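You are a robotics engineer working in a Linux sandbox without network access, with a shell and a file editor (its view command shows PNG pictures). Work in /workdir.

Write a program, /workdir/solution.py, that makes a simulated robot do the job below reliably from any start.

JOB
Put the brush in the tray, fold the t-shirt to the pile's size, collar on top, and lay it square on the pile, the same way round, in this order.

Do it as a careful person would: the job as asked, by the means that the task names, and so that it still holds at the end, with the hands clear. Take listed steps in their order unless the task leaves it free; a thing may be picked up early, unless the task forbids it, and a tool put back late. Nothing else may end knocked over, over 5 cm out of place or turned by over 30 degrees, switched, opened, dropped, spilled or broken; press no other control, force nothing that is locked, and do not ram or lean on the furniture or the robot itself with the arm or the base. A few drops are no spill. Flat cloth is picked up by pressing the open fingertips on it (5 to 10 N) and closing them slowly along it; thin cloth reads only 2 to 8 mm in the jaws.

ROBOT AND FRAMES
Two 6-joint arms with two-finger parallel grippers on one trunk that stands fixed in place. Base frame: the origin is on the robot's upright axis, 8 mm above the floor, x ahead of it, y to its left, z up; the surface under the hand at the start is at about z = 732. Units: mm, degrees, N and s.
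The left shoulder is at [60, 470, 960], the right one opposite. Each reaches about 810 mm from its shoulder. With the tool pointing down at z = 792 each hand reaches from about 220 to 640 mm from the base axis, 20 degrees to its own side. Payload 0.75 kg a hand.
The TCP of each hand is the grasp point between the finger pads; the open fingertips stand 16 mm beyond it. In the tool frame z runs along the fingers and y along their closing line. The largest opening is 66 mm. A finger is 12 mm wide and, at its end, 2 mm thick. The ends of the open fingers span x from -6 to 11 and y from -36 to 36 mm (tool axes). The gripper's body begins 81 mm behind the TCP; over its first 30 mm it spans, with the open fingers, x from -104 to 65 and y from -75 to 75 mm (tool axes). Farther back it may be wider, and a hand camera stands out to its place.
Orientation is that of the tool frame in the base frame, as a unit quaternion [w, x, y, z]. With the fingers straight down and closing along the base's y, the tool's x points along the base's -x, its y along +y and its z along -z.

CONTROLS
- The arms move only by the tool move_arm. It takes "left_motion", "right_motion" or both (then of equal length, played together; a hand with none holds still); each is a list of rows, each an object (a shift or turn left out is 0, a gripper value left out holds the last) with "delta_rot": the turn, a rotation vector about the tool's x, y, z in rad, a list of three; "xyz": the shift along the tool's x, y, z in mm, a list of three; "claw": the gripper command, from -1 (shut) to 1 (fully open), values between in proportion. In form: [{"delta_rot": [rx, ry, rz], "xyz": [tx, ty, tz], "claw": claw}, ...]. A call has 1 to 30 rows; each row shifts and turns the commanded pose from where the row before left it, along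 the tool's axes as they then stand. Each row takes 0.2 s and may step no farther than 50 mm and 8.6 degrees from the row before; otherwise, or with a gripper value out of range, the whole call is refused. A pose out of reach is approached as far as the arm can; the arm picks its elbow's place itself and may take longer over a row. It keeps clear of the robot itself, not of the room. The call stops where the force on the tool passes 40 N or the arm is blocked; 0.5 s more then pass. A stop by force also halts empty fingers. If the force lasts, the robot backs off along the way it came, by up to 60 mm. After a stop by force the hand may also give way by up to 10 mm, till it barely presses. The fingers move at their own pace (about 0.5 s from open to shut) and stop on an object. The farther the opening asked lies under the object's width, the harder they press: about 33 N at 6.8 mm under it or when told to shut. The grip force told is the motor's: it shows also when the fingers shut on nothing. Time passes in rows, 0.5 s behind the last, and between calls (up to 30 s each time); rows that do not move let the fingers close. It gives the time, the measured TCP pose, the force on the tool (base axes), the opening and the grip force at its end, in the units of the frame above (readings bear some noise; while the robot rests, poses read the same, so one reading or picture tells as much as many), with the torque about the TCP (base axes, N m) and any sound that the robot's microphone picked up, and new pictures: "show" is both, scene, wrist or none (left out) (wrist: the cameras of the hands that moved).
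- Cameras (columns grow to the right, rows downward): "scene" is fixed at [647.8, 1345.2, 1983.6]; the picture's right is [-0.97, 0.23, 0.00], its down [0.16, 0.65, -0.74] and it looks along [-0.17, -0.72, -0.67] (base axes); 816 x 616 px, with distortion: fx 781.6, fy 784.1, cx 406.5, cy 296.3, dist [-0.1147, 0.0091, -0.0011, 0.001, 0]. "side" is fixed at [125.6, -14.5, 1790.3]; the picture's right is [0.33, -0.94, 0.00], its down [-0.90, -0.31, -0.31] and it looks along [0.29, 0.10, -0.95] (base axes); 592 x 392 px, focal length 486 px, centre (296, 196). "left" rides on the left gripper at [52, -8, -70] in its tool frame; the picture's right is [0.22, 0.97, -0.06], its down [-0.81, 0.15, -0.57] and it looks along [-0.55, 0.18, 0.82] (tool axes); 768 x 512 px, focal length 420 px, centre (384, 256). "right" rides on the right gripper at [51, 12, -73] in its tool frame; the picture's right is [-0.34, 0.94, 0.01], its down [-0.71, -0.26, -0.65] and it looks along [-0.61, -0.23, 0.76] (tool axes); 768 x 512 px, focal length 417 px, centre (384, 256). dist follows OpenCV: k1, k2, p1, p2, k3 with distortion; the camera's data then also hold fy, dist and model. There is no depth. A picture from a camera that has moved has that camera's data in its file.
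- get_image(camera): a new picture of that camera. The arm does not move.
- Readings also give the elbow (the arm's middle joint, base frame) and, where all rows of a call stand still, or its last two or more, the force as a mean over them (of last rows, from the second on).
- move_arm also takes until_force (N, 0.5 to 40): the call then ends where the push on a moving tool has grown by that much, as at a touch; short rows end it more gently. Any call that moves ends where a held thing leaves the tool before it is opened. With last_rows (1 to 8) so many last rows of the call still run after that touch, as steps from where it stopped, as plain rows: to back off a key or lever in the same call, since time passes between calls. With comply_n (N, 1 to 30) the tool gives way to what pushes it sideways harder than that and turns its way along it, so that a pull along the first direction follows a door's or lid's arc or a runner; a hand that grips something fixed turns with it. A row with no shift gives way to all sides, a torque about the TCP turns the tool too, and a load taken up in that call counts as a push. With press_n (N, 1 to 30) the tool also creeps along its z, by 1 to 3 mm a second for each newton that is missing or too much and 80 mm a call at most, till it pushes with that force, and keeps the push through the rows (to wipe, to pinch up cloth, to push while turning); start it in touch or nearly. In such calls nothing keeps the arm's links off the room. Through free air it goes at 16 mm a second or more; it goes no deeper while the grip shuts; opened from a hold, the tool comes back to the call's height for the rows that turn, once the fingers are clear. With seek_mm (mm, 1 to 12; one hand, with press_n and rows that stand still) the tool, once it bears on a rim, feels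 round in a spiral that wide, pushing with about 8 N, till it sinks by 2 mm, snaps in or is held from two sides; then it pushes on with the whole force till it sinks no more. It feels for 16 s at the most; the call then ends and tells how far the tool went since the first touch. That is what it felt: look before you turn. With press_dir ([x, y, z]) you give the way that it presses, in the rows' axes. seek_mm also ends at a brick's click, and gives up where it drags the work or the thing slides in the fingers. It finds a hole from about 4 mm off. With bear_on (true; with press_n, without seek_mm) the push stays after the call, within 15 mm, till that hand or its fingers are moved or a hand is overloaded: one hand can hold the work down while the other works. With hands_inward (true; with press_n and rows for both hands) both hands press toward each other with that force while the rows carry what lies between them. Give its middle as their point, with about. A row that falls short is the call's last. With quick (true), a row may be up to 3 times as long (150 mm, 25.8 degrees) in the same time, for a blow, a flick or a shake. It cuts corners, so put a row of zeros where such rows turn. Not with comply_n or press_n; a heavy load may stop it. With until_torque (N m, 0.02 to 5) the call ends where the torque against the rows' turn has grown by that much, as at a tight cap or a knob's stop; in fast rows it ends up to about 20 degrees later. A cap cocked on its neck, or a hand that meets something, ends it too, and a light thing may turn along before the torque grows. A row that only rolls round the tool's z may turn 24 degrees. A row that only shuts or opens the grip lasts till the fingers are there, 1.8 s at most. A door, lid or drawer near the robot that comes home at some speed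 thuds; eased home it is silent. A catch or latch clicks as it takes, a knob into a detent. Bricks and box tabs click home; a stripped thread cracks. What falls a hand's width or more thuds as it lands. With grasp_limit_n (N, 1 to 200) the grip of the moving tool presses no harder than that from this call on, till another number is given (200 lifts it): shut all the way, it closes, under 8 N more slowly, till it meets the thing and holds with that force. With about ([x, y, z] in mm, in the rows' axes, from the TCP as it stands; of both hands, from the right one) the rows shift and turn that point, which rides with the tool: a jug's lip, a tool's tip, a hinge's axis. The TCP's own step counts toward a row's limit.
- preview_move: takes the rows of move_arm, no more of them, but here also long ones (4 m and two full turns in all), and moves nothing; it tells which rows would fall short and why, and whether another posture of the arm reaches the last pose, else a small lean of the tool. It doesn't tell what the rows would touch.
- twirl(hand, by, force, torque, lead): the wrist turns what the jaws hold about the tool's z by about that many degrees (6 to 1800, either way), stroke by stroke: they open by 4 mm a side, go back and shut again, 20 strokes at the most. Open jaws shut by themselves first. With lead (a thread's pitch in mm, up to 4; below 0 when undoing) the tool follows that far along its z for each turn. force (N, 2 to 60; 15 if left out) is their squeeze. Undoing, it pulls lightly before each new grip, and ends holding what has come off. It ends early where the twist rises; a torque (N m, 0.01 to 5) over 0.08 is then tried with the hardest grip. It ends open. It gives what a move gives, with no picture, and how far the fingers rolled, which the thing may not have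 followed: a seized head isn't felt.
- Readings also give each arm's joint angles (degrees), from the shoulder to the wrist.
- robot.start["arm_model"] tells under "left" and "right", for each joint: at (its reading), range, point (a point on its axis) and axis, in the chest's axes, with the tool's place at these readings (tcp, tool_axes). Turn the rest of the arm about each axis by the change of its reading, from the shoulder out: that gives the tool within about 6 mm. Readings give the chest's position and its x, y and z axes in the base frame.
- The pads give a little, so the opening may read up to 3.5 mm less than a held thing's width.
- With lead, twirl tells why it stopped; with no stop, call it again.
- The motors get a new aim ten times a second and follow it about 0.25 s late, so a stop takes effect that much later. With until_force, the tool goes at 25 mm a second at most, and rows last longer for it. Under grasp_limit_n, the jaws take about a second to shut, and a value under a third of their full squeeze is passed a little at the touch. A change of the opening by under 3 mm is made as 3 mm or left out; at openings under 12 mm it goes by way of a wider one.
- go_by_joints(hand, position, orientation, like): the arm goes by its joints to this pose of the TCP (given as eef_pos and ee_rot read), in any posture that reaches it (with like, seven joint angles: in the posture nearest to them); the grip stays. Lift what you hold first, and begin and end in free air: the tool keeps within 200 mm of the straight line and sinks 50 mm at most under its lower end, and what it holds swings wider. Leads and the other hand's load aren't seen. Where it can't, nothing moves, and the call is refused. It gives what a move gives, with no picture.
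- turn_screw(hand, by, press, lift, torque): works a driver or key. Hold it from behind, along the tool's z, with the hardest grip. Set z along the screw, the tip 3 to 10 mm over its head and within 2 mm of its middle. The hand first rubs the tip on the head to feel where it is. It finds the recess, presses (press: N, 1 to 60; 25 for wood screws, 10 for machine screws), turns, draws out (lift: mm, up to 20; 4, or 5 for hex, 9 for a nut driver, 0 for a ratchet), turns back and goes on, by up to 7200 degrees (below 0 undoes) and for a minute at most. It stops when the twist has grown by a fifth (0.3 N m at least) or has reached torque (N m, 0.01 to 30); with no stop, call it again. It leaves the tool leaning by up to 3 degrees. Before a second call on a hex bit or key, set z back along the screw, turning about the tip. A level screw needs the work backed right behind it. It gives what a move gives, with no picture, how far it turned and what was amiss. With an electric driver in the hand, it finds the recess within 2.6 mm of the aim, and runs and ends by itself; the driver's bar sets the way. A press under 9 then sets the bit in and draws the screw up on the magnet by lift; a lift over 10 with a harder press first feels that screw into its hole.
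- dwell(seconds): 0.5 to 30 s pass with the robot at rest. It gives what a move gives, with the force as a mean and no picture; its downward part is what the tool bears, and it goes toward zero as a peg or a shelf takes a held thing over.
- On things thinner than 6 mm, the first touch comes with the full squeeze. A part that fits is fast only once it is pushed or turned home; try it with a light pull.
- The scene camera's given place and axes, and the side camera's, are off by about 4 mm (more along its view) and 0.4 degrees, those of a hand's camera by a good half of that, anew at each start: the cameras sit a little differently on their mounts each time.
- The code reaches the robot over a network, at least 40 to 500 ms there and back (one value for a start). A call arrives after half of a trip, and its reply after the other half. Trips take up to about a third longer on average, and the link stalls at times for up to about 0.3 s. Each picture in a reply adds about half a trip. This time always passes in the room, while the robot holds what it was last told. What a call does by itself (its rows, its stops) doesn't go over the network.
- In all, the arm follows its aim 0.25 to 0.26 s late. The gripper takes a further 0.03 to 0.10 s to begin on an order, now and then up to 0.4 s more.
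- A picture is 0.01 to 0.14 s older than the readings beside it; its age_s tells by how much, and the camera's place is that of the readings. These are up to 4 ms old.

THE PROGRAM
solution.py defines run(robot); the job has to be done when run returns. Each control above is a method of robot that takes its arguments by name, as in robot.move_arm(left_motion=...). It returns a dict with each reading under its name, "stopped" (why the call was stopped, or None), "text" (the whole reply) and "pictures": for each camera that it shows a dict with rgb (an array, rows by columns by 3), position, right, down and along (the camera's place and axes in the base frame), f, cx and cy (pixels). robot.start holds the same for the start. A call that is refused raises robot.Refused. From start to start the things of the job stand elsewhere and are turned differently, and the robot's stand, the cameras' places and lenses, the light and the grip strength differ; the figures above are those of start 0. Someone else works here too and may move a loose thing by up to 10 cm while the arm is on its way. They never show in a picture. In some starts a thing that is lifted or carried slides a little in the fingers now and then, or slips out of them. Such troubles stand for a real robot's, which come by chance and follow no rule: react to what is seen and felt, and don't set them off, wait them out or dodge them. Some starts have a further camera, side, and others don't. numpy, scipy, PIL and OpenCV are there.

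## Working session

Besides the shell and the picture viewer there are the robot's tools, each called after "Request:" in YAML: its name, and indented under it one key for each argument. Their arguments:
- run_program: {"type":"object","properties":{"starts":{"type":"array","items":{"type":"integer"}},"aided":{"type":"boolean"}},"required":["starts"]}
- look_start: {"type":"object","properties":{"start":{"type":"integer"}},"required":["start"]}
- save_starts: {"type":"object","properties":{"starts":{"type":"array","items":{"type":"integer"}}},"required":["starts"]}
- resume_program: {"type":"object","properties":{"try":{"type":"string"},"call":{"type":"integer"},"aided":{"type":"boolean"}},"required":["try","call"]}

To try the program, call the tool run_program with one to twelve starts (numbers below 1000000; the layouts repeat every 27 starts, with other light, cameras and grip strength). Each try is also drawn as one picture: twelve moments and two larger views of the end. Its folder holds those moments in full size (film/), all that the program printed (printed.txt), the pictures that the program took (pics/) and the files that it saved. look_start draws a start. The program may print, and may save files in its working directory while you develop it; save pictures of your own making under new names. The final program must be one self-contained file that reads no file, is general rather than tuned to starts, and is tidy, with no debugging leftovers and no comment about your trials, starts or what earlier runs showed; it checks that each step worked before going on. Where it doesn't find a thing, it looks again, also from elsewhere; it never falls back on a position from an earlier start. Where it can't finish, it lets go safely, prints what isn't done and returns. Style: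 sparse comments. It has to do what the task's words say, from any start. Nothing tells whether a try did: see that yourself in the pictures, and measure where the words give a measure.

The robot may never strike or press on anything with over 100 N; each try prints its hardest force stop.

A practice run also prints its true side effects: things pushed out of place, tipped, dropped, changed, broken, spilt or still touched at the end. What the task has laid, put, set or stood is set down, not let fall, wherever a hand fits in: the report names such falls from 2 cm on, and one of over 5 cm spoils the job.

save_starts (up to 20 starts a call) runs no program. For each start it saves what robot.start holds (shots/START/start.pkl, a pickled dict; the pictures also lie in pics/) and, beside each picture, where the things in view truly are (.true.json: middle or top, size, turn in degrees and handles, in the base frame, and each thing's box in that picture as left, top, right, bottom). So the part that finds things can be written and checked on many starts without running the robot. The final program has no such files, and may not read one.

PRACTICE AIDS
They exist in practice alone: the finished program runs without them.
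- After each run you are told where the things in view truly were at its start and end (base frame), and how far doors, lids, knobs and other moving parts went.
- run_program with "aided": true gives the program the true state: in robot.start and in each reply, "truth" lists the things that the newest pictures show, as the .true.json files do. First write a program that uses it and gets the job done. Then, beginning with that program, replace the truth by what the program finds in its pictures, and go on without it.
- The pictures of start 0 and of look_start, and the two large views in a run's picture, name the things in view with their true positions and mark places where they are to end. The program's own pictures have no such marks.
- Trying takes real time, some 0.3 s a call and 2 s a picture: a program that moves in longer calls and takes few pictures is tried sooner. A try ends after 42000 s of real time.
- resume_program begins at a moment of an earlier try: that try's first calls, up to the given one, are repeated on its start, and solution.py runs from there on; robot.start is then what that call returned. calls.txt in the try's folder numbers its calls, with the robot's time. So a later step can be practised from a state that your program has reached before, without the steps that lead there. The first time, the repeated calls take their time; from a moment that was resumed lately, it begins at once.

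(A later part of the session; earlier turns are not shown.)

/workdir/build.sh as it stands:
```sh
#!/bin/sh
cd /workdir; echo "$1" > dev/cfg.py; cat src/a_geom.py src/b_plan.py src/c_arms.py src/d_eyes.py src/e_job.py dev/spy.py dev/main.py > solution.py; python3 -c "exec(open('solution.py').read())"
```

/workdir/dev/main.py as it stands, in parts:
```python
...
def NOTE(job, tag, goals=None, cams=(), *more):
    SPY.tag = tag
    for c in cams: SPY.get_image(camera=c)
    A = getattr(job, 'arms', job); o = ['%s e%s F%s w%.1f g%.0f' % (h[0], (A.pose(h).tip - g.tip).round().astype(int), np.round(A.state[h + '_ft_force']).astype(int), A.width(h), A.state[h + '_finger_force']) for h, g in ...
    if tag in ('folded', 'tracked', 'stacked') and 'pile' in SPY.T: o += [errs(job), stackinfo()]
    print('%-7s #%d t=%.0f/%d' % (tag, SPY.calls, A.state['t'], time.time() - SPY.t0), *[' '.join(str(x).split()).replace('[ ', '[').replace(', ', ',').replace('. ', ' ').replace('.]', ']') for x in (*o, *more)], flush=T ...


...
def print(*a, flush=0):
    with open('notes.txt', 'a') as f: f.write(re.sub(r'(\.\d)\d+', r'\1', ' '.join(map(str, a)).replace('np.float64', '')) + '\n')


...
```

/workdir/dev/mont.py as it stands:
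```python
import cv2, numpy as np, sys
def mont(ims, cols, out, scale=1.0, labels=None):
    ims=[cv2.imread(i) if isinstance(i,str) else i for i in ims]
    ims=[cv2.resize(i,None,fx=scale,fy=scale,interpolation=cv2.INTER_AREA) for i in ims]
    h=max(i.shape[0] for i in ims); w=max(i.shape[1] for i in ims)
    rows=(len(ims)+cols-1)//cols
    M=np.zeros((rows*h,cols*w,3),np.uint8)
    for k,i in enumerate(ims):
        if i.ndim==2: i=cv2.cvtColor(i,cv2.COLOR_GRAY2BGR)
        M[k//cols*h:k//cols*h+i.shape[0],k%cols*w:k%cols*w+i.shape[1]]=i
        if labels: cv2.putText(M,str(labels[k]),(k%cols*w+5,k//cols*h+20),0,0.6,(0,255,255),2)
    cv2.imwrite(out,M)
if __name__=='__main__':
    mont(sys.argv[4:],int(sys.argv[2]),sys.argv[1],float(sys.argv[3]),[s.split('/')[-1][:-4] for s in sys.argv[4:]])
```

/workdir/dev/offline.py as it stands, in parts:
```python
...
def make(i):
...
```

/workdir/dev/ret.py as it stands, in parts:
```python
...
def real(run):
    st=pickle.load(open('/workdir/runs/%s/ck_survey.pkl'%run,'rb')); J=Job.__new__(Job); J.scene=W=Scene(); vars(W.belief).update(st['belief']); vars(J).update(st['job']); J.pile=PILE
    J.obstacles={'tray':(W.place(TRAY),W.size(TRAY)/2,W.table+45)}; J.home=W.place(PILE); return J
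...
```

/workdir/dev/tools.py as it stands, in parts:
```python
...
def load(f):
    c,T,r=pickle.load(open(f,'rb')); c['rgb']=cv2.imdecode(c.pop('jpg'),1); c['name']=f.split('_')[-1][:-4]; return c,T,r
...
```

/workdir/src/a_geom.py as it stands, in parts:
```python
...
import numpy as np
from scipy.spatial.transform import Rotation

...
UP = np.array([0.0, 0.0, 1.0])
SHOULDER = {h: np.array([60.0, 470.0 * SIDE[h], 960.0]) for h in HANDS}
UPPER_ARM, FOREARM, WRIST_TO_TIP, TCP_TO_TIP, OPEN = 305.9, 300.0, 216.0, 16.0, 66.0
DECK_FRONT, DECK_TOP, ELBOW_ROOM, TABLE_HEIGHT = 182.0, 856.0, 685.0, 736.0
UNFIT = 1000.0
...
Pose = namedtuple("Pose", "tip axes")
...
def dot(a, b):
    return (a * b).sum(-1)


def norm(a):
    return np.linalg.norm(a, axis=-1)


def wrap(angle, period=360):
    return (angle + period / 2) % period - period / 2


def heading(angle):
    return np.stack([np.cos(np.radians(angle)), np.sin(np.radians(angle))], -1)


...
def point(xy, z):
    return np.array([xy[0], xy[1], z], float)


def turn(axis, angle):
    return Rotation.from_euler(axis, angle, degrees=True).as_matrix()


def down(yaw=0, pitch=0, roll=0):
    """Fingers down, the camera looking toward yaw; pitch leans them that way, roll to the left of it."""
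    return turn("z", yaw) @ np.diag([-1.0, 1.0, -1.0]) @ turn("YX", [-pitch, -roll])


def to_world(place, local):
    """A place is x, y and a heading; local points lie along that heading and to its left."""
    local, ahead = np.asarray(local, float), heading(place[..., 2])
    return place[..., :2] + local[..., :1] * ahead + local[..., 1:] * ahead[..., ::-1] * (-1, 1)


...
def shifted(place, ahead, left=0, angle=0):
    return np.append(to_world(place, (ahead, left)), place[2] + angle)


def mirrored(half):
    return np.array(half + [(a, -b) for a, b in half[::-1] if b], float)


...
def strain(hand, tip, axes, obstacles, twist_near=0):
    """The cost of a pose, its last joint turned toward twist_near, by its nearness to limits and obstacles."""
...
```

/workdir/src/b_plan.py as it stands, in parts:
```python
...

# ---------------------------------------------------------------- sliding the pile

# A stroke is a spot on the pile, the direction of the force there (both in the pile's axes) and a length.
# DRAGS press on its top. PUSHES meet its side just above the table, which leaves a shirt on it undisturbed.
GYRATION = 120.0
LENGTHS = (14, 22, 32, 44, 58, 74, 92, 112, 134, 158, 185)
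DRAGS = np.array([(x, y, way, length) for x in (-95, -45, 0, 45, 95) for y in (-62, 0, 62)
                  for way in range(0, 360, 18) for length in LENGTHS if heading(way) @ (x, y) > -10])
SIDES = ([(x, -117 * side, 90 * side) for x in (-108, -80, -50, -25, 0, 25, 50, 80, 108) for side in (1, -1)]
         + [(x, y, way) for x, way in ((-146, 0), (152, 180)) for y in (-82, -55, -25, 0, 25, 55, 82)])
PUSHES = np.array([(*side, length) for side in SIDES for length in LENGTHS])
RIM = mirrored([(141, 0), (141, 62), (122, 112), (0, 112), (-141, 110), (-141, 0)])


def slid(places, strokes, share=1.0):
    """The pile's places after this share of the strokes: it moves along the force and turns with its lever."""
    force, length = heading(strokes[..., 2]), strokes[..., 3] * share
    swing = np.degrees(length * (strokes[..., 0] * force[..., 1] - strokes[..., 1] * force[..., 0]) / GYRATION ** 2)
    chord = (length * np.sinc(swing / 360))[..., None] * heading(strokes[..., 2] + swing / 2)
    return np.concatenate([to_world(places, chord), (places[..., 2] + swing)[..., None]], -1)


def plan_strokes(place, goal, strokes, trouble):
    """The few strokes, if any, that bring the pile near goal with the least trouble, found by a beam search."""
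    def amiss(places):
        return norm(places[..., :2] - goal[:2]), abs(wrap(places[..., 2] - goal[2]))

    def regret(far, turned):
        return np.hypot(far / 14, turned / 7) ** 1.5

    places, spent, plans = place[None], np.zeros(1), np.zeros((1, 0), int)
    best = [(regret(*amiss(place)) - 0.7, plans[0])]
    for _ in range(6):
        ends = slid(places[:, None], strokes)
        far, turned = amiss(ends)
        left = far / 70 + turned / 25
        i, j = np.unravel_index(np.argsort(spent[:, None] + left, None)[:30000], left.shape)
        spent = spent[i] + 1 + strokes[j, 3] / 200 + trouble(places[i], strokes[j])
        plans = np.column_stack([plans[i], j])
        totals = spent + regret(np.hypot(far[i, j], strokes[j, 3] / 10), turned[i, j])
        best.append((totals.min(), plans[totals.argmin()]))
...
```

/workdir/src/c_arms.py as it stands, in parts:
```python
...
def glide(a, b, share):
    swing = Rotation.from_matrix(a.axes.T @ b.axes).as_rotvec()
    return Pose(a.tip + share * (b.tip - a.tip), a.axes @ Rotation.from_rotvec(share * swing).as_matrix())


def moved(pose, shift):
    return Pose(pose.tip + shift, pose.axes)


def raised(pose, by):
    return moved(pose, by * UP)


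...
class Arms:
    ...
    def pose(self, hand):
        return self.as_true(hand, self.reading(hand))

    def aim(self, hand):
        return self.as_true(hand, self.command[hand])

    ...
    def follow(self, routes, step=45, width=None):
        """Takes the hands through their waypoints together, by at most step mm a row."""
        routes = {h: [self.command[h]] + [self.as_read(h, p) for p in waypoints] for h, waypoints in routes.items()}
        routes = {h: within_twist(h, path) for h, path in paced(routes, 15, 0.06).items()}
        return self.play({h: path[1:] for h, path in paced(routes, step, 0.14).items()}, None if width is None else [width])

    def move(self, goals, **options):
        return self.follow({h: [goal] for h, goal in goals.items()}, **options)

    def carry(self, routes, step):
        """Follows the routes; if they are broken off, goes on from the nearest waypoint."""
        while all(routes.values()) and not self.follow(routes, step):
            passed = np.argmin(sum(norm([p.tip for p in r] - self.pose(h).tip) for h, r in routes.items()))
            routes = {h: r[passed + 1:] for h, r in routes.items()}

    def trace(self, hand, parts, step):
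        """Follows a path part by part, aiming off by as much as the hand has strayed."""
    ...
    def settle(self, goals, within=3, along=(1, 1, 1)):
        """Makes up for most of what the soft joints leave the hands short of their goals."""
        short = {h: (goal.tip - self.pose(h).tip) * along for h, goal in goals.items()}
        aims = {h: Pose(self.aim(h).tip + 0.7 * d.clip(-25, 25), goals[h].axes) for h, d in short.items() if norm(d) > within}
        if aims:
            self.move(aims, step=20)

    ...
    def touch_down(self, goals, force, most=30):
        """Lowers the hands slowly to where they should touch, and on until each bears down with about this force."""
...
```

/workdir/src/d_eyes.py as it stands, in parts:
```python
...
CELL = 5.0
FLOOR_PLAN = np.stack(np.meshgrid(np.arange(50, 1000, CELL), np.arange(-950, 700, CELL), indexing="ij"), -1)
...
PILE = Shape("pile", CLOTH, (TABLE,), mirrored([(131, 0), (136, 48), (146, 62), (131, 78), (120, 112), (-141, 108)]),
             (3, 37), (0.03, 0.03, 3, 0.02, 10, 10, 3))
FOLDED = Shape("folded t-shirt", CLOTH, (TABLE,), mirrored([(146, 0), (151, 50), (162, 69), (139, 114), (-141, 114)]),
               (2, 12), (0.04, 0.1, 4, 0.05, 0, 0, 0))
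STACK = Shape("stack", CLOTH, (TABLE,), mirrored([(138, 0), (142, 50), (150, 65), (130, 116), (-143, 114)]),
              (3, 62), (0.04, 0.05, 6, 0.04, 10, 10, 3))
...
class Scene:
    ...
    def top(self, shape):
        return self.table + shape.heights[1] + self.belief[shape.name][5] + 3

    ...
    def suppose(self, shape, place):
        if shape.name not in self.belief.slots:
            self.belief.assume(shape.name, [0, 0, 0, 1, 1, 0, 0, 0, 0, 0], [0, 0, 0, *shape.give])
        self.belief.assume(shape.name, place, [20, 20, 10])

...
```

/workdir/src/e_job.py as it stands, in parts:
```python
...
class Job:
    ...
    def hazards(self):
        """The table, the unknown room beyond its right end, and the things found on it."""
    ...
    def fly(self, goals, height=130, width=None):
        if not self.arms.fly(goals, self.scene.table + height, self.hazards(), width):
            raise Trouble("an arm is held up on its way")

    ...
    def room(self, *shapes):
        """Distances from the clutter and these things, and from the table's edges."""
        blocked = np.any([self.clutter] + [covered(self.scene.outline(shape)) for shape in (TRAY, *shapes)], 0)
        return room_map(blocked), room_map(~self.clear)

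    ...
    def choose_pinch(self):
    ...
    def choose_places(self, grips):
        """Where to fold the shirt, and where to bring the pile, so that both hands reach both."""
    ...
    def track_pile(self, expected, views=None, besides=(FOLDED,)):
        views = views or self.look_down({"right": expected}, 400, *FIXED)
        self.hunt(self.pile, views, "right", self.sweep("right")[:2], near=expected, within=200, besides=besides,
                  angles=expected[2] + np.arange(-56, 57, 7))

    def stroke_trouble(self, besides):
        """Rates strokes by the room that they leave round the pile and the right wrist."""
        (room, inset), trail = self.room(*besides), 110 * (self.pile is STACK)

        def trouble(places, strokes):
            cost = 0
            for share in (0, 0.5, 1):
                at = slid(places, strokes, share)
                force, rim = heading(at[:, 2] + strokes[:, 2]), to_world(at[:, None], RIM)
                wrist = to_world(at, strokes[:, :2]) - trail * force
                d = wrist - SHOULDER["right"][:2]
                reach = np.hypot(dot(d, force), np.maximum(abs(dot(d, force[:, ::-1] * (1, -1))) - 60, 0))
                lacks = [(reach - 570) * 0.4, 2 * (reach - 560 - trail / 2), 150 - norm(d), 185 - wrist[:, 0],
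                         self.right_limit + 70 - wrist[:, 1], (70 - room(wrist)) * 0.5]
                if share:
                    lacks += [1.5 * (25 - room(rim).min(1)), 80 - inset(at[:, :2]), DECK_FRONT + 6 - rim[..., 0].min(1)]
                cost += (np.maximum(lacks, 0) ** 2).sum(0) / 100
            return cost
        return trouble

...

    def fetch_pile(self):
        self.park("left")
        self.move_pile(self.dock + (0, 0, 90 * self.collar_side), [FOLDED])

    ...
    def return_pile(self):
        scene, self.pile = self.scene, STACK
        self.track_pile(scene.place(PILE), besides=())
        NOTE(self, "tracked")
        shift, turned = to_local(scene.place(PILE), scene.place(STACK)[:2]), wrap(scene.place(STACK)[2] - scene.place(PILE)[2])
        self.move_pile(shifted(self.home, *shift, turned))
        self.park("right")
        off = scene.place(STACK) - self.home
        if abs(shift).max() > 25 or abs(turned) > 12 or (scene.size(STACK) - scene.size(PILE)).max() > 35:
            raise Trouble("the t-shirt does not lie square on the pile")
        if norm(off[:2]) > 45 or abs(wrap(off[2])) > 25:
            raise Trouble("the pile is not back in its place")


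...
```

View /tmp/a.png

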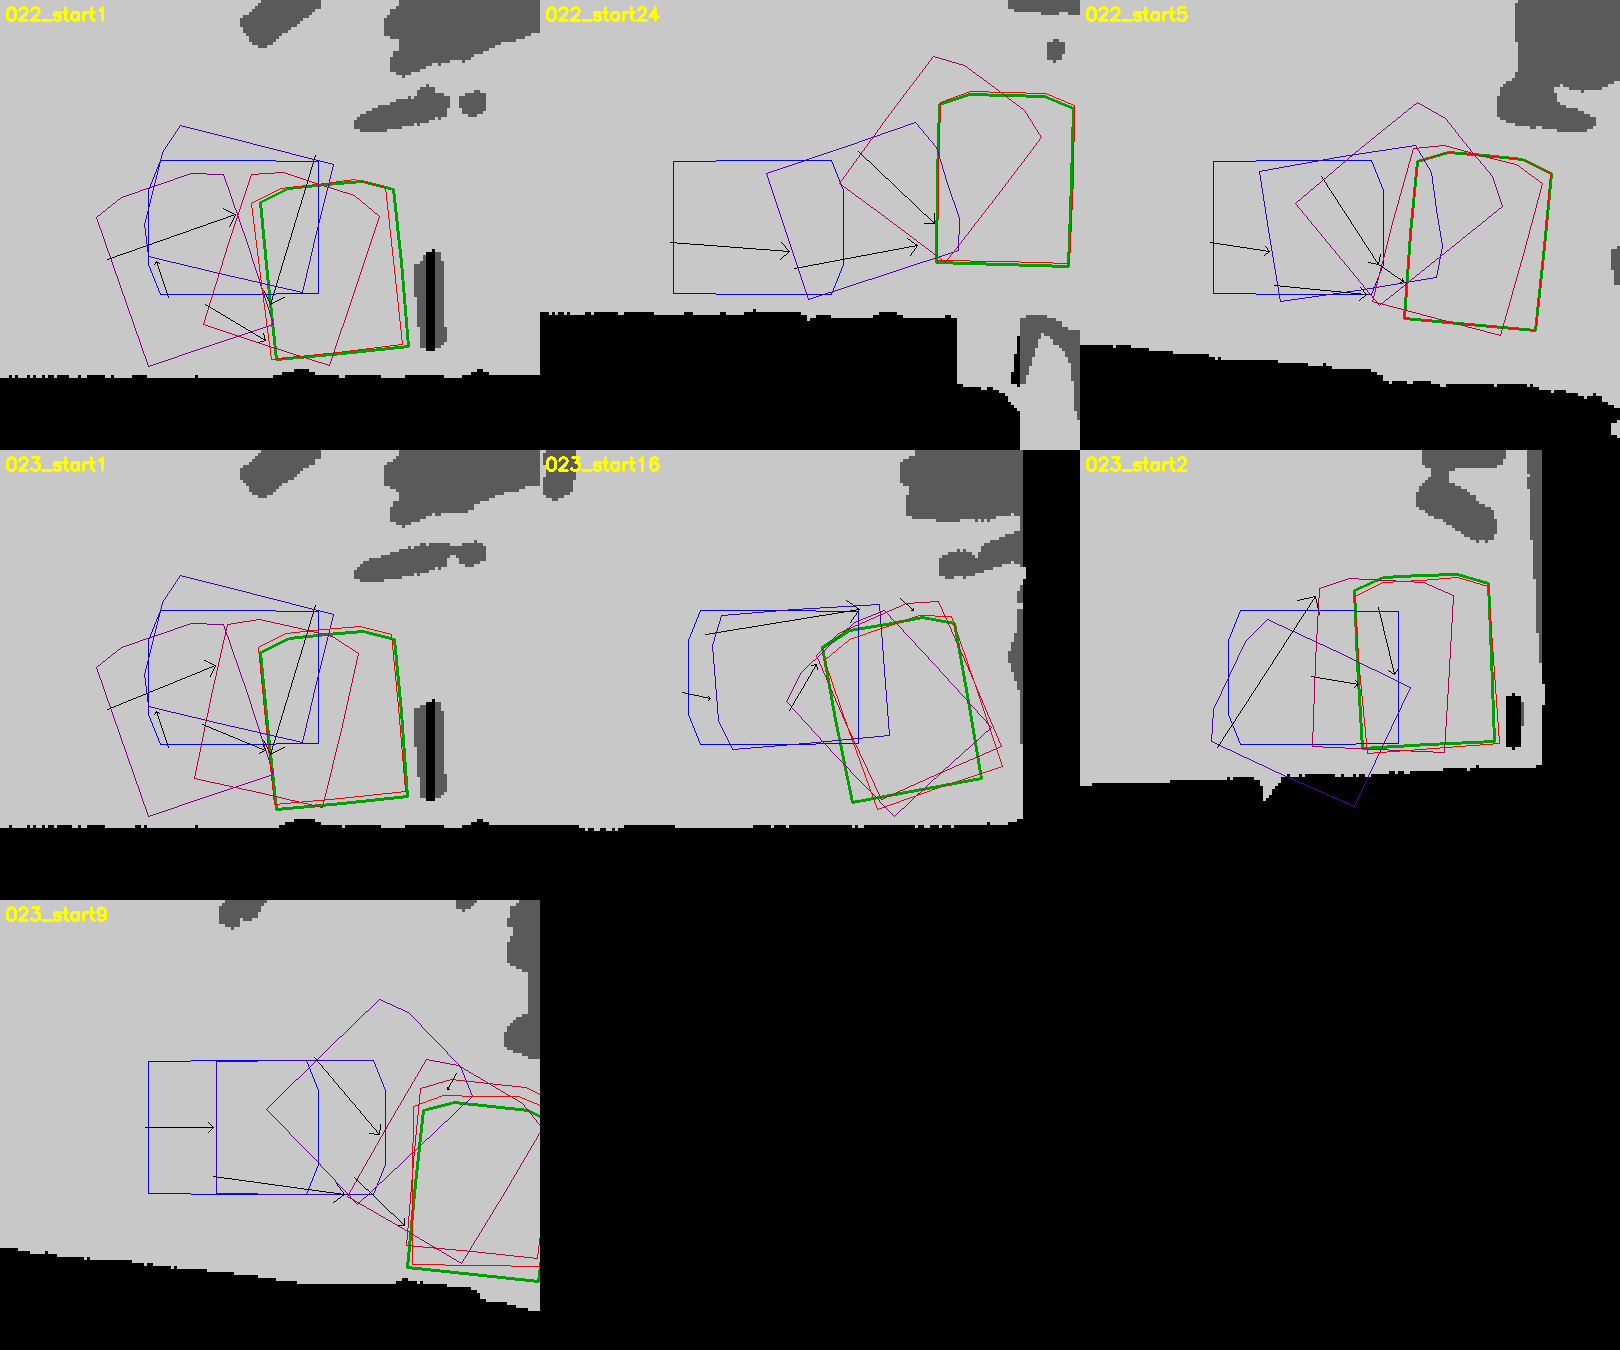

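```bash
cd /workdir && cp -r src /tmp/src_beam && mkdir -p old && cp -r src old/src_beam && python3 - <<'E'
import re
p='src/b_plan.py'; s=open(p).read()
i=s.index('# ---------------------------------------------------------------- sliding the pile')
s=s[:i]+'''# ---------------------------------------------------------------- sliding the pile

# A contact is a spot on the pile and the direction of the force there, both in the pile's axes.
# DRAGS press on its top. PUSHES meet its side just above the table, which leaves a shirt on it undisturbed.
DRAGS = np.array([(x, y, way) for x in (-95, 0, 95) for y in (-62, 0, 62)
                  for way in range(0, 360, 20) if heading(way) @ (x, y) > -10])
PUSHES = np.array([(x, -117 * side, 90 * side) for x in (-108, -80, -50, -25, 0, 25, 50, 80, 108) for side in (1, -1)]
                  + [(x, y, way) for x, way in ((-146, 0), (152, 180)) for y in (-82, -55, -25, 0, 25, 55, 82)])
RIM = mirrored([(141, 0), (141, 62), (122, 112), (0, 112), (-141, 110), (-141, 0)])
GYRATION, STRIDE = 120.0, 24.0
LENGTHS = np.arange(16, 190, 8)
MESH = np.array([20.0, 20.0, 8.0])


def slid(places, contacts, length):
    """The pile's places after strokes of this length: it moves along the force and turns with its lever."""
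    force = heading(contacts[..., 2])
    swing = np.degrees(length * (contacts[..., 0] * force[..., 1] - contacts[..., 1] * force[..., 0]) / GYRATION ** 2)
    chord = (length * np.sinc(swing / 360))[..., None] * heading(contacts[..., 2] + swing / 2)
    return np.concatenate([to_world(places, chord), (places[..., 2] + swing)[..., None]], -1)


class Course:
    """The cost, in strokes, of sliding the pile to a goal from any place on the way, found by value iteration."""

    def __init__(self, start, goal, contacts, toll):
        self.goal, self.contacts, self.toll = goal, contacts[:, None], toll
        way = self.amiss(start) / MESH
        self.low, high = np.floor(np.minimum(way, 0)) - 6, np.maximum(way, 0) + 7
        cells = np.stack(np.meshgrid(*map(np.arange, self.low, high), indexing="ij"), -1)
        places, contacts = goal + MESH * cells, contacts[:, None, None, None]
        tolls = np.array([toll(slid(places, contact, STRIDE / 2), contact) for contact in contacts])
        onward = self.cells(slid(places, contacts, STRIDE))
        self.value = staying = self.regret(places)
        going = np.full(tolls.shape, UNFIT)
        for _ in range(32):
            going = tolls + [sampled(np.minimum(*values), to) for *values, to in zip(going, itertools.repeat(self.value), onward)]
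            self.value = np.minimum(staying, 1 + going.min(0))

    def amiss(self, places):
        return np.concatenate([places[..., :2] - self.goal[:2], wrap(places[..., 2:] - self.goal[2])], -1)

    def cells(self, places):
        return self.amiss(places) / MESH - self.low

    def regret(self, places):
        return np.minimum(norm(self.amiss(places) / (15, 15, 7)) ** 3, 60)

    def strokes(self, place):
        """Expected gain, contact and length of the most promising strokes, which go a little astray."""
        ends = slid(place, self.contacts, LENGTHS)
        astray = np.vstack([np.eye(3), -np.eye(3)])[:, None, None] * (1, 1, 0.4) * (6 + LENGTHS[:, None] / 6)
        costs = np.mean([np.minimum(self.regret(end), sampled(self.value, self.cells(end))) for end in ends + astray], 0)
        gains = self.regret(place) - 1 - costs - np.cumsum(self.toll(ends, self.contacts) * np.diff(LENGTHS, prepend=0), 1) / STRIDE
        best = np.unravel_index(np.argsort(-gains, None)[:40], gains.shape)
        return [(gains[i, j], self.contacts[i, 0], LENGTHS[j]) for i, j in zip(*best)]


def sampled(table, cells):
    return map_coordinates(table, np.moveaxis(cells, -1, 0), order=1, mode="nearest")
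'''
open(p,'w').write(s)
p='src/a_geom.py'; s=open(p).read()
s=s.replace("from scipy.spatial.transform import Rotation","from scipy.ndimage import map_coordinates\nfrom scipy.spatial.transform import Rotation")
open(p,'w').write(s)
p='src/e_job.py'; s=open(p).read()
i=s.index('    def stroke_trouble'); j=s.index('    def fetch_pile')
s=s[:i]+'''    def stroke_toll(self, besides):
        """Rates a stride of a stroke by the room that it leaves round the pile and the right wrist."""
        (room, inset), trail = self.room(*besides), 110 * (self.pile is STACK)

        def toll(places, contacts):
            force, rim = heading(places[..., 2] + contacts[..., 2]), to_world(places[..., None, :], RIM)
            wrist = to_world(places, contacts[..., :2]) - trail * force
            d = wrist - SHOULDER["right"][:2]
            reach = np.hypot(dot(d, force), np.maximum(abs(dot(d, force[..., ::-1] * (1, -1))) - 60, 0))
            lacks = [0.4 * (reach - 570), 2 * (reach - 560 - trail / 2), 150 - norm(d), 185 - wrist[..., 0],
                     self.right_limit + 70 - wrist[..., 1], 0.5 * (70 - room(wrist)), 1.5 * (25 - room(rim).min(-1)),
                     80 - inset(places[..., :2]), DECK_FRONT + 6 - rim[..., 0].min(-1)]
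            return 0.1 + (np.maximum(lacks, 0) ** 2).sum(0) / 200
        return toll

    def stroke_path(self, places, spot, z, angles, dislike):
        """The cost and poses of the right hand on a spot of the moving pile, at the easiest of these angles to it."""
        tips = np.array([point(xy, z) for xy in to_world(places, spot)])
        axes = turn("z", places[:, 2:]) @ np.array([down(*a) for a in angles])[:, None]
        costs = strain("right", np.broadcast_to(tips, axes.shape[:-1]), axes, self.hazards()).max(1) + dislike
        return costs.min(), [Pose(*p) for p in zip(tips, axes[costs.argmin()])]

    def drag_path(self, contact, places):
        angles = np.array(list(itertools.product(range(0, 360, 30), (-15, 0, 15))))
        dislike = (wrap(angles[:, 0] + places[:, 2].mean() - 80) / 60) ** 2 + abs(angles[:, 1]) / 15
        return self.stroke_path(places, contact[:2], self.scene.top(PILE), angles, dislike)

    def push_path(self, contact, places):
        back = -heading(contact[2])
        lean, flip, roll = np.array(list(itertools.product(range(10, 41, 5), (1, -1), range(-30, 31, 10)))).T
        angles = np.column_stack([contact[2] + 90 * (1 - flip), flip * lean, roll])
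        places = np.vstack([shifted(places[0], *(30 * back)), shifted(places[0], *(12 * back)), places,
                            shifted(places[-1], *(24 * back))])
        dislike = ((lean - 35) / 11) ** 2 + (roll / 20) ** 2
        return self.stroke_path(places, contact[:2], self.scene.table + 8, angles, dislike)

    def drag(self, path):
        arms = self.arms
        self.fly({"right": raised(path[0], 22)}, 110, OPEN)
        arms.settle({"right": raised(path[0], 22)}, 5)
        sunk = arms.touch_down({"right": path[0]}, 10, most=25)["right"]
        if arms.follow({"right": [raised(p, -sunk) for p in path[1:]]}, 16):
            arms.settle({"right": raised(path[-1], -sunk)}, 6, along=(1, 1, 0))
        NOTE(self, "drawn", {"right": path[-1]})
        arms.move({"right": raised(arms.pose("right"), 50)}, step=25)

    def nudge(self, path):
        arms = self.arms
        self.fly({"right": raised(path[0], 30)}, 140, 8)
        arms.move({"right": raised(path[0], 3)}, step=10)
        arms.settle({"right": path[0]})
        cuts = np.linspace(2, len(path) - 1, 3 + int(norm(path[-2].tip - path[2].tip) / 100)).astype(int)
        arms.trace("right", [path[a:b] for a, b in zip((1, *cuts), cuts)], 12)
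        end = moved(arms.pose("right"), path[-1].tip - path[-2].tip + 10 * UP)
        arms.carry({"right": [end, raised(end, 50), raised(end, 100)]}, 25)

    def next_stroke(self, course, path_for):
        """The hand's path and the pile's next place, or nothing if it is best left as it lies."""
        place, options = self.scene.place(self.pile), [(0, None)]
        for gain, contact, length in course.strokes(place):
            if gain > max(o[0] for o in options):
                places = slid(place, contact, np.linspace(0, length, 12))
                cost, path = path_for(contact, places)
                options.append((gain - cost / 10, (path, places[-1], [[*contact, length]], cost)))
        return max(options, key=lambda o: o[0])[1]

    def move_pile(self, goal, contacts, path_for, act, besides=()):
        course = Course(self.scene.place(self.pile), goal, contacts, self.stroke_toll(besides))
        for _ in range(12):
            stroke = self.next_stroke(course, path_for)
            if not stroke:
                return
            NOTE(self, "stroke", None, (), np.array(stroke[2]).tolist(), "to", stroke[1].round())
            NOTE(self, "lean", None, (), stroke[0][0].axes[:, 2].round(2), stroke[3].round(1))
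            act(stroke[0])
            self.track_pile(stroke[1], besides=besides)
            NOTE(self, "tracked")

'''+s[j:]
s=s.replace("self.move_pile(self.dock + (0, 0, 90 * self.collar_side), [FOLDED])","self.move_pile(self.dock + (0, 0, 90 * self.collar_side), DRAGS, self.drag_path, self.drag, [FOLDED])")
s=s.replace("self.move_pile(shifted(self.home, *shift, turned))","self.move_pile(shifted(self.home, *shift, turned), PUSHES, self.push_path, self.nudge)")
open(p,'w').write(s)
E
cat > dev/loop.py <<'E'
# closed-loop test of the sliding with noise: loop.py p|d layouts-or-runs
exec(open('/workdir/dev/ret.py').read())
rng=np.random.default_rng(0)
for a in sys.argv[2:]:
    J=real(a) if '_' in a else make(int(a)); W=J.scene; f='/tmp/plan_%s.pkl'%a
    if not os.path.exists(f): J.choose_places(J.choose_pinch()); pickle.dump((J.collar_side,J.spot,J.dock),open(f,'wb'))
    J.collar_side,J.spot,J.dock=pickle.load(open(f,'rb')); dock=J.dock+(0,0,90*J.collar_side); W.suppose(FOLDED,J.spot+(0,0,90*J.collar_side))
    push=sys.argv[1]=='p'; J.pile=STACK if push else PILE; p0,goal=(dock,J.home) if push else (J.home,dock)
    hz=J.hazards(); J.hazards=lambda:hz
    t=time.time(); C=Course(p0,goal,PUSHES if push else DRAGS,J.stroke_toll([] if push else [FOLDED])); t=time.time()-t; room=J.room(*([] if push else [FOLDED]))[0]; R=[]
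    for k in range(8):
        p=p0+push*rng.normal(size=3)*(9,9,4); n=0; worst=0; gap=99; L=0
        while n<12:
            W.suppose(J.pile,p+rng.normal(size=3)*(3,3,1.5)); s=J.next_stroke(C,J.push_path if push else J.drag_path)
            if not s: break
            *c,l=s[2][0]; q=s[1].copy()
            if not push: q[2]=p[2]+.75*(q[2]-p[2])
            p=q+rng.normal(size=3)*(1,1,.35)*(4+.08*l); n+=1; L+=l; worst=max(worst,s[3]); gap=min(gap,room(to_world(p,RIM)).min())
        R.append((n,L,norm((p-goal)[:2]),abs(wrap(p[2]-goal[2])),worst,gap))
    R=np.array(R); print(a,'t%.0f n%.1f/%d L%d far %d/%d turn %d/%d lean %.0f gap %d/%d'%(t,R[:,0].mean(),R[:,0].max(),R[:,1].mean(),R[:,2].mean(),R[:,2].max(),R[:,3].mean(),R[:,3].max(),R[:,4].max(),R[:,5].mean(),R[:,5].min()),flush=True)
E
export OMP_NUM_THREADS=1; (python3 dev/loop.py p 0 1 2 4 6 18 20 023_start1 023_start16 > /tmp/o1 2>&1 & python3 dev/loop.py p 5 7 9 19 24 022_start24 022_start5 023_start9 023_start2 > /tmp/o2 2>&1; wait); cat /tmp/o1 /tmp/o2
```

```text
0 t1 n7.5/12 L412 far 97/710 turn 3/6 lean 7 gap 24/0
1 t1 n5.2/10 L213 far 227/314 turn 45/61 lean 14 gap 70/21
2 t1 n7.4/12 L421 far 37/102 turn 8/34 lean 29 gap 27/0
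4 t1 n11.8/12 L449 far 113/208 turn 2/11 lean 9 gap 40/20
6 t1 n5.5/8 L366 far 15/33 turn 2/5 lean 7 gap 30/10
18 t1 n8.6/12 L383 far 24/119 turn 3/7 lean 7 gap 28/17
20 t1 n10.5/12 L443 far 139/492 turn 4/8 lean 9 gap 35/10
023_start1 t1 n6.6/8 L438 far 9/16 turn 2/5 lean 30 gap 20/10
023_start16 t1 n5.9/9 L421 far 13/21 turn 2/5 lean 11 gap 70/50
5 t1 n5.6/10 L384 far 36/200 turn 8/44 lean 17 gap 33/15
7 t1 n5.6/12 L379 far 25/142 turn 3/7 lean 11 gap 34/25
9 t1 n6.0/8 L462 far 8/12 turn 4/7 lean 7 gap 21/10
19 t1 n8.1/12 L386 far 26/102 turn 3/7 lean 25 gap 17/7
24 t1 n9.5/12 L490 far 10/22 turn 0/1 lean 6 gap 25/20
022_start24 t1 n8.8/12 L489 far 29/157 turn 2/5 lean 5 gap 54/36
022_start5 t1 n4.0/6 L334 far 9/21 turn 2/4 lean 8 gap 52/31
023_start9 t1 n5.0/6 L481 far 12/18 turn 3/7 lean 6 gap 35/30
023_start2 t1 n4.1/6 L315 far 19/33 turn 1/3 lean 6 gap 59/36
```

```bash
cd /workdir && python3 - <<'E'
p='src/b_plan.py'; s=open(p).read()
i=s.index('class Course')
s=s[:i]+'''class Course:
    """The cost, in strokes, of sliding the pile to a goal from any place on the way, found by value iteration."""

    def __init__(self, start, goal, contacts, toll):
        self.goal, self.contacts, self.toll = goal, contacts, toll
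        way = self.amiss(start) / MESH
        self.low, high = np.floor(np.minimum(way, 0)) - 8, np.maximum(way, 0) + 9
        places = goal + MESH * np.stack(np.meshgrid(*map(np.arange, self.low, high), indexing="ij"), -1)
        value = staying = self.regret(places)
        border, strokes = np.pad(0 * value[1:-1, 1:-1, 1:-1], 1, constant_values=1), []
        for contact in contacts:
            cells = self.cells(slid(places, contact, LENGTHS[:, None, None, None])).round().astype(int)
            cells = np.ravel_multi_index(cells, value.shape, "clip").reshape(len(LENGTHS), -1)
            strokes.append((cells, self.price((toll(places, contact) + border).take(cells))))
        for _ in range(9):
            # The longer a stroke, the farther it may go astray.
            self.expected = np.array([gaussian_filter(value, (4 + length / 12) / MESH[0]) for length in LENGTHS])
            flat = self.expected.reshape(len(LENGTHS), -1)
            going = np.min([(price + np.take_along_axis(flat, cells, 1)).min(0) for cells, price in strokes], 0)
            value = np.minimum(staying, going.reshape(value.shape))

    def amiss(self, places):
        return np.concatenate([places[..., :2] - self.goal[:2], wrap(places[..., 2:] - self.goal[2])], -1)

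    def cells(self, places):
        return np.moveaxis(self.amiss(places) / MESH - self.low, -1, 0)

    def regret(self, places):
        off = norm(self.amiss(places) / (16, 16, 7))
        return np.minimum(off ** 3, 16 * off)

    @staticmethod
    def price(tolls):
        return 1 + np.cumsum(tolls * np.diff(LENGTHS, prepend=0)[:, None], 0)

    def strokes(self, place):
        """Expected gain, contact and length of the most promising strokes from a place."""
        ends = slid(place, self.contacts, LENGTHS[:, None])
        after = [map_coordinates(value, self.cells(end), order=1, mode="nearest") for value, end in zip(self.expected, ends)]
        gains = self.regret(place) - self.price(self.toll(ends, self.contacts)) - after
        best = np.unravel_index(np.argsort(-gains, None)[:40], gains.shape)
        return [(gains[i, j], self.contacts[j], LENGTHS[i]) for i, j in zip(*best)]
'''
s=s.replace('''GYRATION, STRIDE = 120.0, 24.0
LENGTHS = np.arange(16, 190, 8)
MESH = np.array([20.0, 20.0, 8.0])''','''LENGTHS = np.array([16, 26, 38, 52, 68, 86, 106, 128, 152, 180])
GYRATION = 120.0
MESH = np.array([15.0, 15.0, 6.0])''')
open(p,'w').write(s)
p='src/a_geom.py'; s=open(p).read()
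s=s.replace("import map_coordinates","import gaussian_filter, map_coordinates")
open(p,'w').write(s)
p='src/e_job.py'; s=open(p).read()
s=s.replace("return 0.1 + (np.maximum(lacks, 0) ** 2).sum(0) / 200","return (20 + (np.maximum(lacks, 0) ** 2).sum(0)) / 5000").replace("Rates a stride of a stroke","Rates a millimetre of a stroke")
open(p,'w').write(s)
E
export OMP_NUM_THREADS=1; (python3 dev/loop.py p 0 1 2 4 6 18 20 023_start1 023_start16 > /tmp/o1 2>&1 & python3 dev/loop.py p 5 7 9 19 24 022_start24 022_start5 023_start9 023_start2 > /tmp/o2 2>&1; wait); cat /tmp/o1 /tmp/o2
```

```text
0 t1 n7.6/12 L380 far 78/485 turn 14/98 lean 14 gap 41/10
1 t1 n12.0/12 L258 far 405/419 turn 53/62 lean 8 gap 85/56
2 t1 n8.0/12 L397 far 23/93 turn 5/18 lean 9 gap 30/10
4 t1 n7.0/8 L460 far 14/38 turn 1/3 lean 6 gap 25/15
6 t1 n7.2/12 L324 far 105/377 turn 15/59 lean 7 gap 48/20
18 t1 n5.1/12 L319 far 15/31 turn 2/5 lean 7 gap 26/10
20 t1 n8.4/12 L381 far 41/243 turn 8/54 lean 9 gap 31/14
023_start1 t1 n6.2/9 L381 far 10/25 turn 3/11 lean 29 gap 18/10
023_start16 t1 n4.9/6 L344 far 12/24 turn 1/5 lean 7 gap 52/31
5 t1 n5.5/7 L358 far 17/31 turn 1/2 lean 7 gap 28/20
7 t1 n5.5/9 L414 far 15/19 turn 2/4 lean 18 gap 27/10
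9 t2 n5.4/6 L455 far 14/23 turn 3/7 lean 5 gap 18/5
19 t1 n7.1/9 L352 far 18/45 turn 1/3 lean 14 gap 17/0
24 t2 n4.8/8 L490 far 11/31 turn 2/4 lean 7 gap 26/5
022_start24 t2 n4.4/6 L457 far 10/18 turn 3/6 lean 20 gap 45/37
022_start5 t1 n3.9/5 L324 far 13/27 turn 2/4 lean 7 gap 60/42
023_start9 t2 n5.4/6 L492 far 13/24 turn 2/3 lean 7 gap 27/15
023_start2 t1 n5.9/12 L300 far 76/388 turn 10/41 lean 8 gap 50/15
```

```bash
cd /workdir && python3 - <<'E'
p='src/b_plan.py'; s=open(p).read()
s=s.replace('''        self.goal, self.contacts, self.toll = goal, contacts, toll
        way = self.amiss(start) / MESH
        self.low, high = np.floor(np.minimum(way, 0)) - 8, np.maximum(way, 0) + 9
        places = goal + MESH * np.stack(np.meshgrid(*map(np.arange, self.low, high), indexing="ij"), -1)
        value = staying = self.regret(places)
        border, strokes = np.pad(0 * value[1:-1, 1:-1, 1:-1], 1, constant_values=1), []
''','''        self.goal, self.contacts = goal, contacts
        way = np.round(self.amiss(start) / MESH)
        self.low, high = np.minimum(way, 0) - 11, np.maximum(way, 0) + 12
        self.toll = lambda at, contact: toll(at, contact) + (abs(self.amiss(at) / MESH - way / 2) > abs(way) / 2 + 10).any(-1)
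        places = goal + MESH * np.stack(np.meshgrid(*map(np.arange, self.low, high), indexing="ij"), -1)
        value = staying = self.regret(places)
        strokes = []
''').replace("self.price((toll(places, contact) + border).take(cells))","self.price(self.toll(places, contact).take(cells))")
open(p,'w').write(s)
s=open('dev/loop.py').read()
s=s.replace("            p=q+rng","            if os.environ.get('V'): print('  ',k,p.round(),np.array(c),l,'%.0f'%s[3],'V %.1f'%map_coordinates(C.expected[0],C.cells(q[None]),order=1)[0])\n            p=q+rng")
open('dev/loop.py','w').write(s)
E
export OMP_NUM_THREADS=1; (python3 dev/loop.py p 0 1 2 4 6 18 20 023_start1 023_start16 > /tmp/o1 2>&1 & python3 dev/loop.py p 5 7 9 19 24 022_start24 022_start5 023_start9 023_start2 > /tmp/o2 2>&1; wait); cat /tmp/o1 /tmp/o2;  V=1 python3 dev/loop.py p 0 | head -40
```

```text
0 t2 n7.6/12 L395 far 39/177 turn 2/5 lean 1011 gap 36/10
1 t3 n12.0/12 L314 far 345/395 turn 43/67 lean 1014 gap 78/45
2 t2 n7.5/12 L354 far 23/93 turn 5/18 lean 8 gap 22/0
4 t3 n7.9/11 L502 far 13/24 turn 3/6 lean 8 gap 19/7
6 t2 n8.1/12 L401 far 43/230 turn 7/25 lean 1017 gap 38/10
18 t2 n6.2/12 L361 far 16/30 turn 1/5 lean 7 gap 36/20
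20 t2 n8.4/12 L398 far 12/26 turn 1/3 lean 9 gap 33/21
023_start1 t2 n8.0/12 L395 far 14/44 turn 5/23 lean 29 gap 15/0
023_start16 t2 n5.6/12 L345 far 16/74 turn 5/17 lean 21 gap 46/7
5 t2 n5.5/7 L358 far 17/31 turn 1/2 lean 7 gap 28/20
7 t3 n5.5/9 L414 far 15/19 turn 2/4 lean 18 gap 27/10
9 t3 n5.4/6 L455 far 14/23 turn 3/7 lean 5 gap 18/5
19 t3 n7.1/9 L352 far 18/45 turn 1/3 lean 14 gap 17/0
24 t4 n4.8/8 L490 far 11/31 turn 2/4 lean 7 gap 26/5
022_start24 t4 n4.4/6 L457 far 10/18 turn 3/6 lean 20 gap 45/37
022_start5 t2 n3.9/5 L324 far 13/27 turn 2/4 lean 7 gap 60/42
023_start9 t4 n5.4/6 L492 far 13/24 turn 2/3 lean 7 gap 27/15
023_start2 t2 n5.9/12 L296 far 72/352 turn 14/70 lean 8 gap 50/15
   0 [ 421. -241.   93.] [152 -55 180] 106 4 V 6.2
   0 [ 422. -335.   67.] [-146   82    0] 26 2 V 5.7
   0 [ 416. -315.   56.] [ -80 -117   90] 52 3 V 4.2
   0 [ 379. -273.   38.] [108 117 -90] 106 1 V 2.3
   0 [ 423. -373.  -10.] [-80 117 -90] 38 0 V 0.6
   1 [ 414. -241.   93.] [152 -55 180] 106 3 V 6.7
   1 [ 424. -340.   73.] [-146   82    0] 38 3 V 6.5
   1 [ 449. -291.   65.] [108 117 -90] 26 0 V 6.8
   1 [ 460. -301.   56.] [-108 -117   90] 86 12 V 4.7
   1 [ 407. -249.   24.] [ 80 117 -90] 106 1 V 2.6
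   1 [ 438. -335.   -7.] [-25 117 -90] 68 0 V 1.3
   2 [ 420. -222.   91.] [ -50 -117   90] 68 7 V 6.9
   2 [ 339. -208.   78.] [-146   55    0] 38 2 V 6.8
   2 [ 350. -162.   71.] [ -50 -117   90] 16 0 V 6.2
   2 [ 334. -160.   67.] [-146  -25    0] 16 0 V 6.8
   2 [ 335. -149.   71.] [-146   25    0] 16 1 V 7.1
   2 [ 324. -134.   70.] [-146    0    0] 16 1 V 7.8
   2 [ 334. -123.   72.] [-146   55    0] 16 2 V 8.4
   2 [ 345. -101.   71.] [-146   55    0] 16 4 V 9.6
   2 [339. -85.  65.] [108 117 -90] 38 1011 V 7.6
   2 [370. -99.  49.] [ 80 117 -90] 38 2 V 8.0
   2 [ 383. -113.   40.] [-108 -117   90] 26 0 V 7.1
   2 [372. -93.  25.] [ 25 117 -90] 152 3 V 4.7
   3 [ 415. -240.   84.] [ -25 -117   90] 68 8 V 6.7
   3 [ 327. -222.   75.] [-146   55    0] 16 2 V 6.6
   3 [ 329. -207.   71.] [-146   25    0] 16 1 V 6.2
   3 [ 339. -184.   72.] [-146   25    0] 16 1 V 6.1
   3 [ 352. -180.   67.] [   0 -117   90] 16 0 V 5.8
   3 [ 336. -180.   69.] [-146   25    0] 16 1 V 6.2
   3 [ 338. -171.   66.] [108 117 -90] 52 7 V 5.3
   3 [ 396. -212.   41.] [108 117 -90] 128 3 V 3.0
   3 [ 414. -353.  -11.] [-108  117  -90] 38 0 V 1.8
   3 [ 405. -395.    9.] [ 50 117 -90] 26 0 V 1.1
   4 [ 448. -241.   82.] [-146   82    0] 26 0 V 8.2
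   4 [ 460. -207.   72.] [ -25 -117   90] 106 14 V 6.4
   4 [ 343. -152.   68.] [108 117 -90] 38 7 V 5.7
   4 [ 364. -198.   46.] [108 117 -90] 128 2 V 3.5
   4 [ 403. -290.   -7.] [-80 117 -90] 68 0 V 2.6
   4 [ 394. -348.   14.] [-50 117 -90] 26 0 V 2.1
   4 [ 411. -380.   21.] [108 117 -90] 38 0 V 1.0
```

```bash
cd /workdir && python3 - <<'E'
p='src/e_job.py'; s=open(p).read()
i=s.index('    def stroke_toll'); j=s.index('    def drag(self')
s=s[:i]+'''    def stroke_toll(self, way, z, besides):
        """Rates a millimetre of a stroke by the right hand's strain and the room left round the pile."""
        (room, inset), hazards = self.room(*besides), self.hazards()
        tips = np.insert(FLOOR_PLAN[:150:5, :230:5, None], 2, z, -1).repeat(len(way.axes), 2)
        strains = np.dstack([(strain("right", tips, turn("z", angle) @ way.axes, hazards) + way.dislike).min(-1)
                             for angle in range(0, 361, 20)]).clip(0, 30)

        def toll(places, contacts):
            rim = to_world(places[..., None, :], RIM)
            x, y = np.moveaxis(to_world(places, contacts[..., :2]) - FLOOR_PLAN[0, 0], -1, 0) / (5 * CELL)
            lacks = [map_coordinates(strains, (x, y, (places[..., 2] + contacts[..., 2]) % 360 / 20), order=1, cval=30),
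                     1.5 * (25 - room(rim).min(-1)), 80 - inset(places[..., :2]), DECK_FRONT + 6 - rim[..., 0].min(-1)]
            return (20 + (np.maximum(lacks, 0) ** 2).sum(0)) / 5000
        return toll

    def stroke_path(self, way, z, contact, places):
        """The cost and poses of the right hand on the moving pile, with room to come at it and to back off."""
        back = -way.run_up * heading(contact[2])
        places = np.vstack([shifted(places[0], *back), places, shifted(places[-1], *(0.8 * back))])
        tips = np.insert(to_world(places, contact[:2]), 2, z, -1)
        axes = turn("z", places[:, 2:] + contact[2]) @ way.axes[:, None]
        costs = strain("right", np.broadcast_to(tips, axes.shape[:-1]), axes, self.hazards()).max(1) + way.dislike
        change = Rotation.from_matrix(self.arms.aim("right").axes.T @ axes[:, 0]).magnitude()
        best = np.argmin(costs + change ** 2 / 4)
        return costs[best], [Pose(*p) for p in zip(tips, axes[best])]

'''+s[j:]
s=s.replace('''        if arms.follow({"right": [raised(p, -sunk) for p in path[1:]]}, 16):''','''        if arms.follow({"right": [raised(p, -sunk) for p in path]}, 16):''')
s=s.replace('''        cuts = np.linspace(2, len(path) - 1, 3 + int(norm(path[-2].tip - path[2].tip) / 100)).astype(int)
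        arms.trace("right", [path[a:b] for a, b in zip((1, *cuts), cuts)], 12)
''','''        cuts = np.linspace(1, len(path) - 1, 3 + int(norm(path[-2].tip - path[1].tip) / 100)).astype(int)
        arms.trace("right", [[glide(*path[:2], 0.6)]] + [path[a:b] for a, b in zip(cuts, cuts[1:])], 12)
''')
i=s.index('    def next_stroke'); j=s.index('    def fetch_pile')
s=s[:i]+'''    def next_stroke(self, course, way, z):
        """The hand's path and the pile's next place, or nothing if it is best left as it lies."""
        place, options = self.scene.place(self.pile), [(0, None)]
        for gain, contact, length in course.strokes(place):
            if gain > max(o[0] for o in options):
                places = slid(place, contact, np.linspace(0, length, 12))
                cost, path = self.stroke_path(way, z, contact, places)
                options.append((gain - cost / 25, (path, places[-1], [[*contact, length]], cost)))
        return max(options, key=lambda o: o[0])[1]

    def move_pile(self, goal, act, way, z, besides=()):
        course = Course(self.scene.place(self.pile), goal, way.contacts, self.stroke_toll(way, z, besides))
        for _ in range(12):
            stroke = self.next_stroke(course, way, z)
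            if not stroke:
                return
            NOTE(self, "stroke", None, (), np.array(stroke[2]).tolist(), "to", stroke[1].round())
            NOTE(self, "lean", None, (), (100 * stroke[0][0].axes[:, 2]).round(), stroke[3].round(1))
            act(stroke[0])
            self.track_pile(stroke[1], besides=besides)
            NOTE(self, "tracked")

'''+s[j:]
s=s.replace("DRAGS, self.drag_path, self.drag, [FOLDED])","self.drag, DRAGGING, self.scene.top(PILE), [FOLDED])")
s=s.replace("PUSHES, self.push_path, self.nudge)","self.nudge, PUSHING, scene.table + 8)")
open(p,'w').write(s)
p='src/b_plan.py'; s=open(p).read()
i=s.index('# A contact is a spot'); j=s.index('RIM = ')
s=s[:i]+'''# A way to slide it: contacts (a spot and the direction of the force, in the pile's axes), the tool's axes for a
# force along x and the dislike of each. Pushing its side just above the table leaves a shirt on it undisturbed.
Way = namedtuple("Way", "contacts axes dislike run_up")
DRAGGING = Way(np.array([(x, y, angle) for x in (-95, 0, 95) for y in (-62, 0, 62)
                         for angle in range(0, 360, 20) if heading(angle) @ (x, y) > -10]),
               *map(np.array, zip(*[(down(yaw, pitch), abs(pitch) / 15)
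                                    for yaw in range(0, 360, 45) for pitch in (-15, 0, 15)])), 0)
PUSHING = Way(np.array([(x, -117 * side, 90 * side) for x in range(-108, 109, 27) for side in (1, -1)]
                       + [(x, y, angle) for x, angle in ((-146, 0), (152, 180)) for y in range(-81, 82, 27)]),
              *map(np.array, zip(*[(down(90 - 90 * flip, flip * lean, roll), ((lean - 34) / 11) ** 2 + (roll / 20) ** 2)
                                   for flip in (1, -1) for lean in (10, 18, 26, 34) for roll in (-28, -14, 0, 14, 28)])), 30)
'''+s[j:]
s=s.replace('''        return 1 + np.cumsum(tolls * np.diff(LENGTHS, prepend=0)[:, None], 0)''','''        return 1 + np.cumsum(tolls * np.diff(LENGTHS, prepend=-20)[:, None], 0)''').replace("LENGTHS = np.array([16,","LENGTHS = np.array([0, 16,").replace("(4 + length / 12)","(7 + length / 14)")
s=s.replace("        best = np.unravel_index(np.argsort(-gains, None)[:40], gains.shape)","        gains[0] = 0\n        best = np.unravel_index(np.argsort(-gains, None)[:40], gains.shape)")
open(p,'w').write(s)
s=open('dev/loop.py').read()
s=s.replace("C=Course(p0,goal,PUSHES if push else DRAGS,J.stroke_toll([] if push else [FOLDED]))","way,z=(PUSHING,W.table+8) if push else (DRAGGING,W.top(PILE)); J.arms=type('A',(),dict(aim=lambda h:Pose(0,down(60)))); C=Course(p0,goal,way.contacts,J.stroke_toll(way,z,[] if push else [FOLDED]))").replace("J.push_path if push else J.drag_path","way,z")
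open('dev/loop.py','w').write(s)
E
export OMP_NUM_THREADS=1; (python3 dev/loop.py p 0 1 2 4 6 18 20 023_start1 023_start16 > /tmp/o1 2>&1 & python3 dev/loop.py p 5 7 9 19 24 022_start24 022_start5 023_start9 023_start2 > /tmp/o2 2>&1; wait); cat /tmp/o1 /tmp/o2
```

```text
0 t3 n5.1/12 L262 far 21/89 turn 6/31 lean 11 gap 31/20
1 t3 n7.0/8 L476 far 15/29 turn 3/10 lean 18 gap 27/20
2 t3 n5.4/12 L273 far 31/101 turn 12/47 lean 1022 gap 32/15
4 t4 n6.1/7 L425 far 15/21 turn 2/5 lean 9 gap 30/20
6 t3 n3.2/4 L241 far 14/24 turn 3/6 lean 9 gap 34/20
18 t3 n4.2/7 L293 far 14/19 turn 2/6 lean 8 gap 25/10
20 t3 n4.6/5 L277 far 13/21 turn 2/8 lean 11 gap 23/10
023_start1 t3 n5.6/6 L339 far 10/21 turn 3/10 lean 23 gap 31/25
023_start16 t3 n3.8/5 L272 far 10/21 turn 3/9 lean 8 gap 50/35
5 t4 n6.0/12 L358 far 20/27 turn 1/3 lean 1010 gap 35/21
7 t4 n4.9/8 L378 far 17/40 turn 1/4 lean 26 gap 35/25
9 t5 n5.2/7 L454 far 17/27 turn 2/5 lean 4 gap 15/5
19 t4 n5.6/12 L323 far 54/318 turn 7/46 lean 17 gap 22/15
24 t5 n4.6/6 L493 far 13/20 turn 2/9 lean 9 gap 24/10
022_start24 t5 n4.5/6 L471 far 8/16 turn 2/5 lean 9 gap 51/40
022_start5 t3 n4.4/7 L348 far 20/52 turn 3/8 lean 1010 gap 49/25
023_start9 t5 n5.9/9 L489 far 18/23 turn 2/5 lean 7 gap 34/28
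023_start2 t3 n3.4/5 L258 far 12/20 turn 2/5 lean 10 gap 47/25
```

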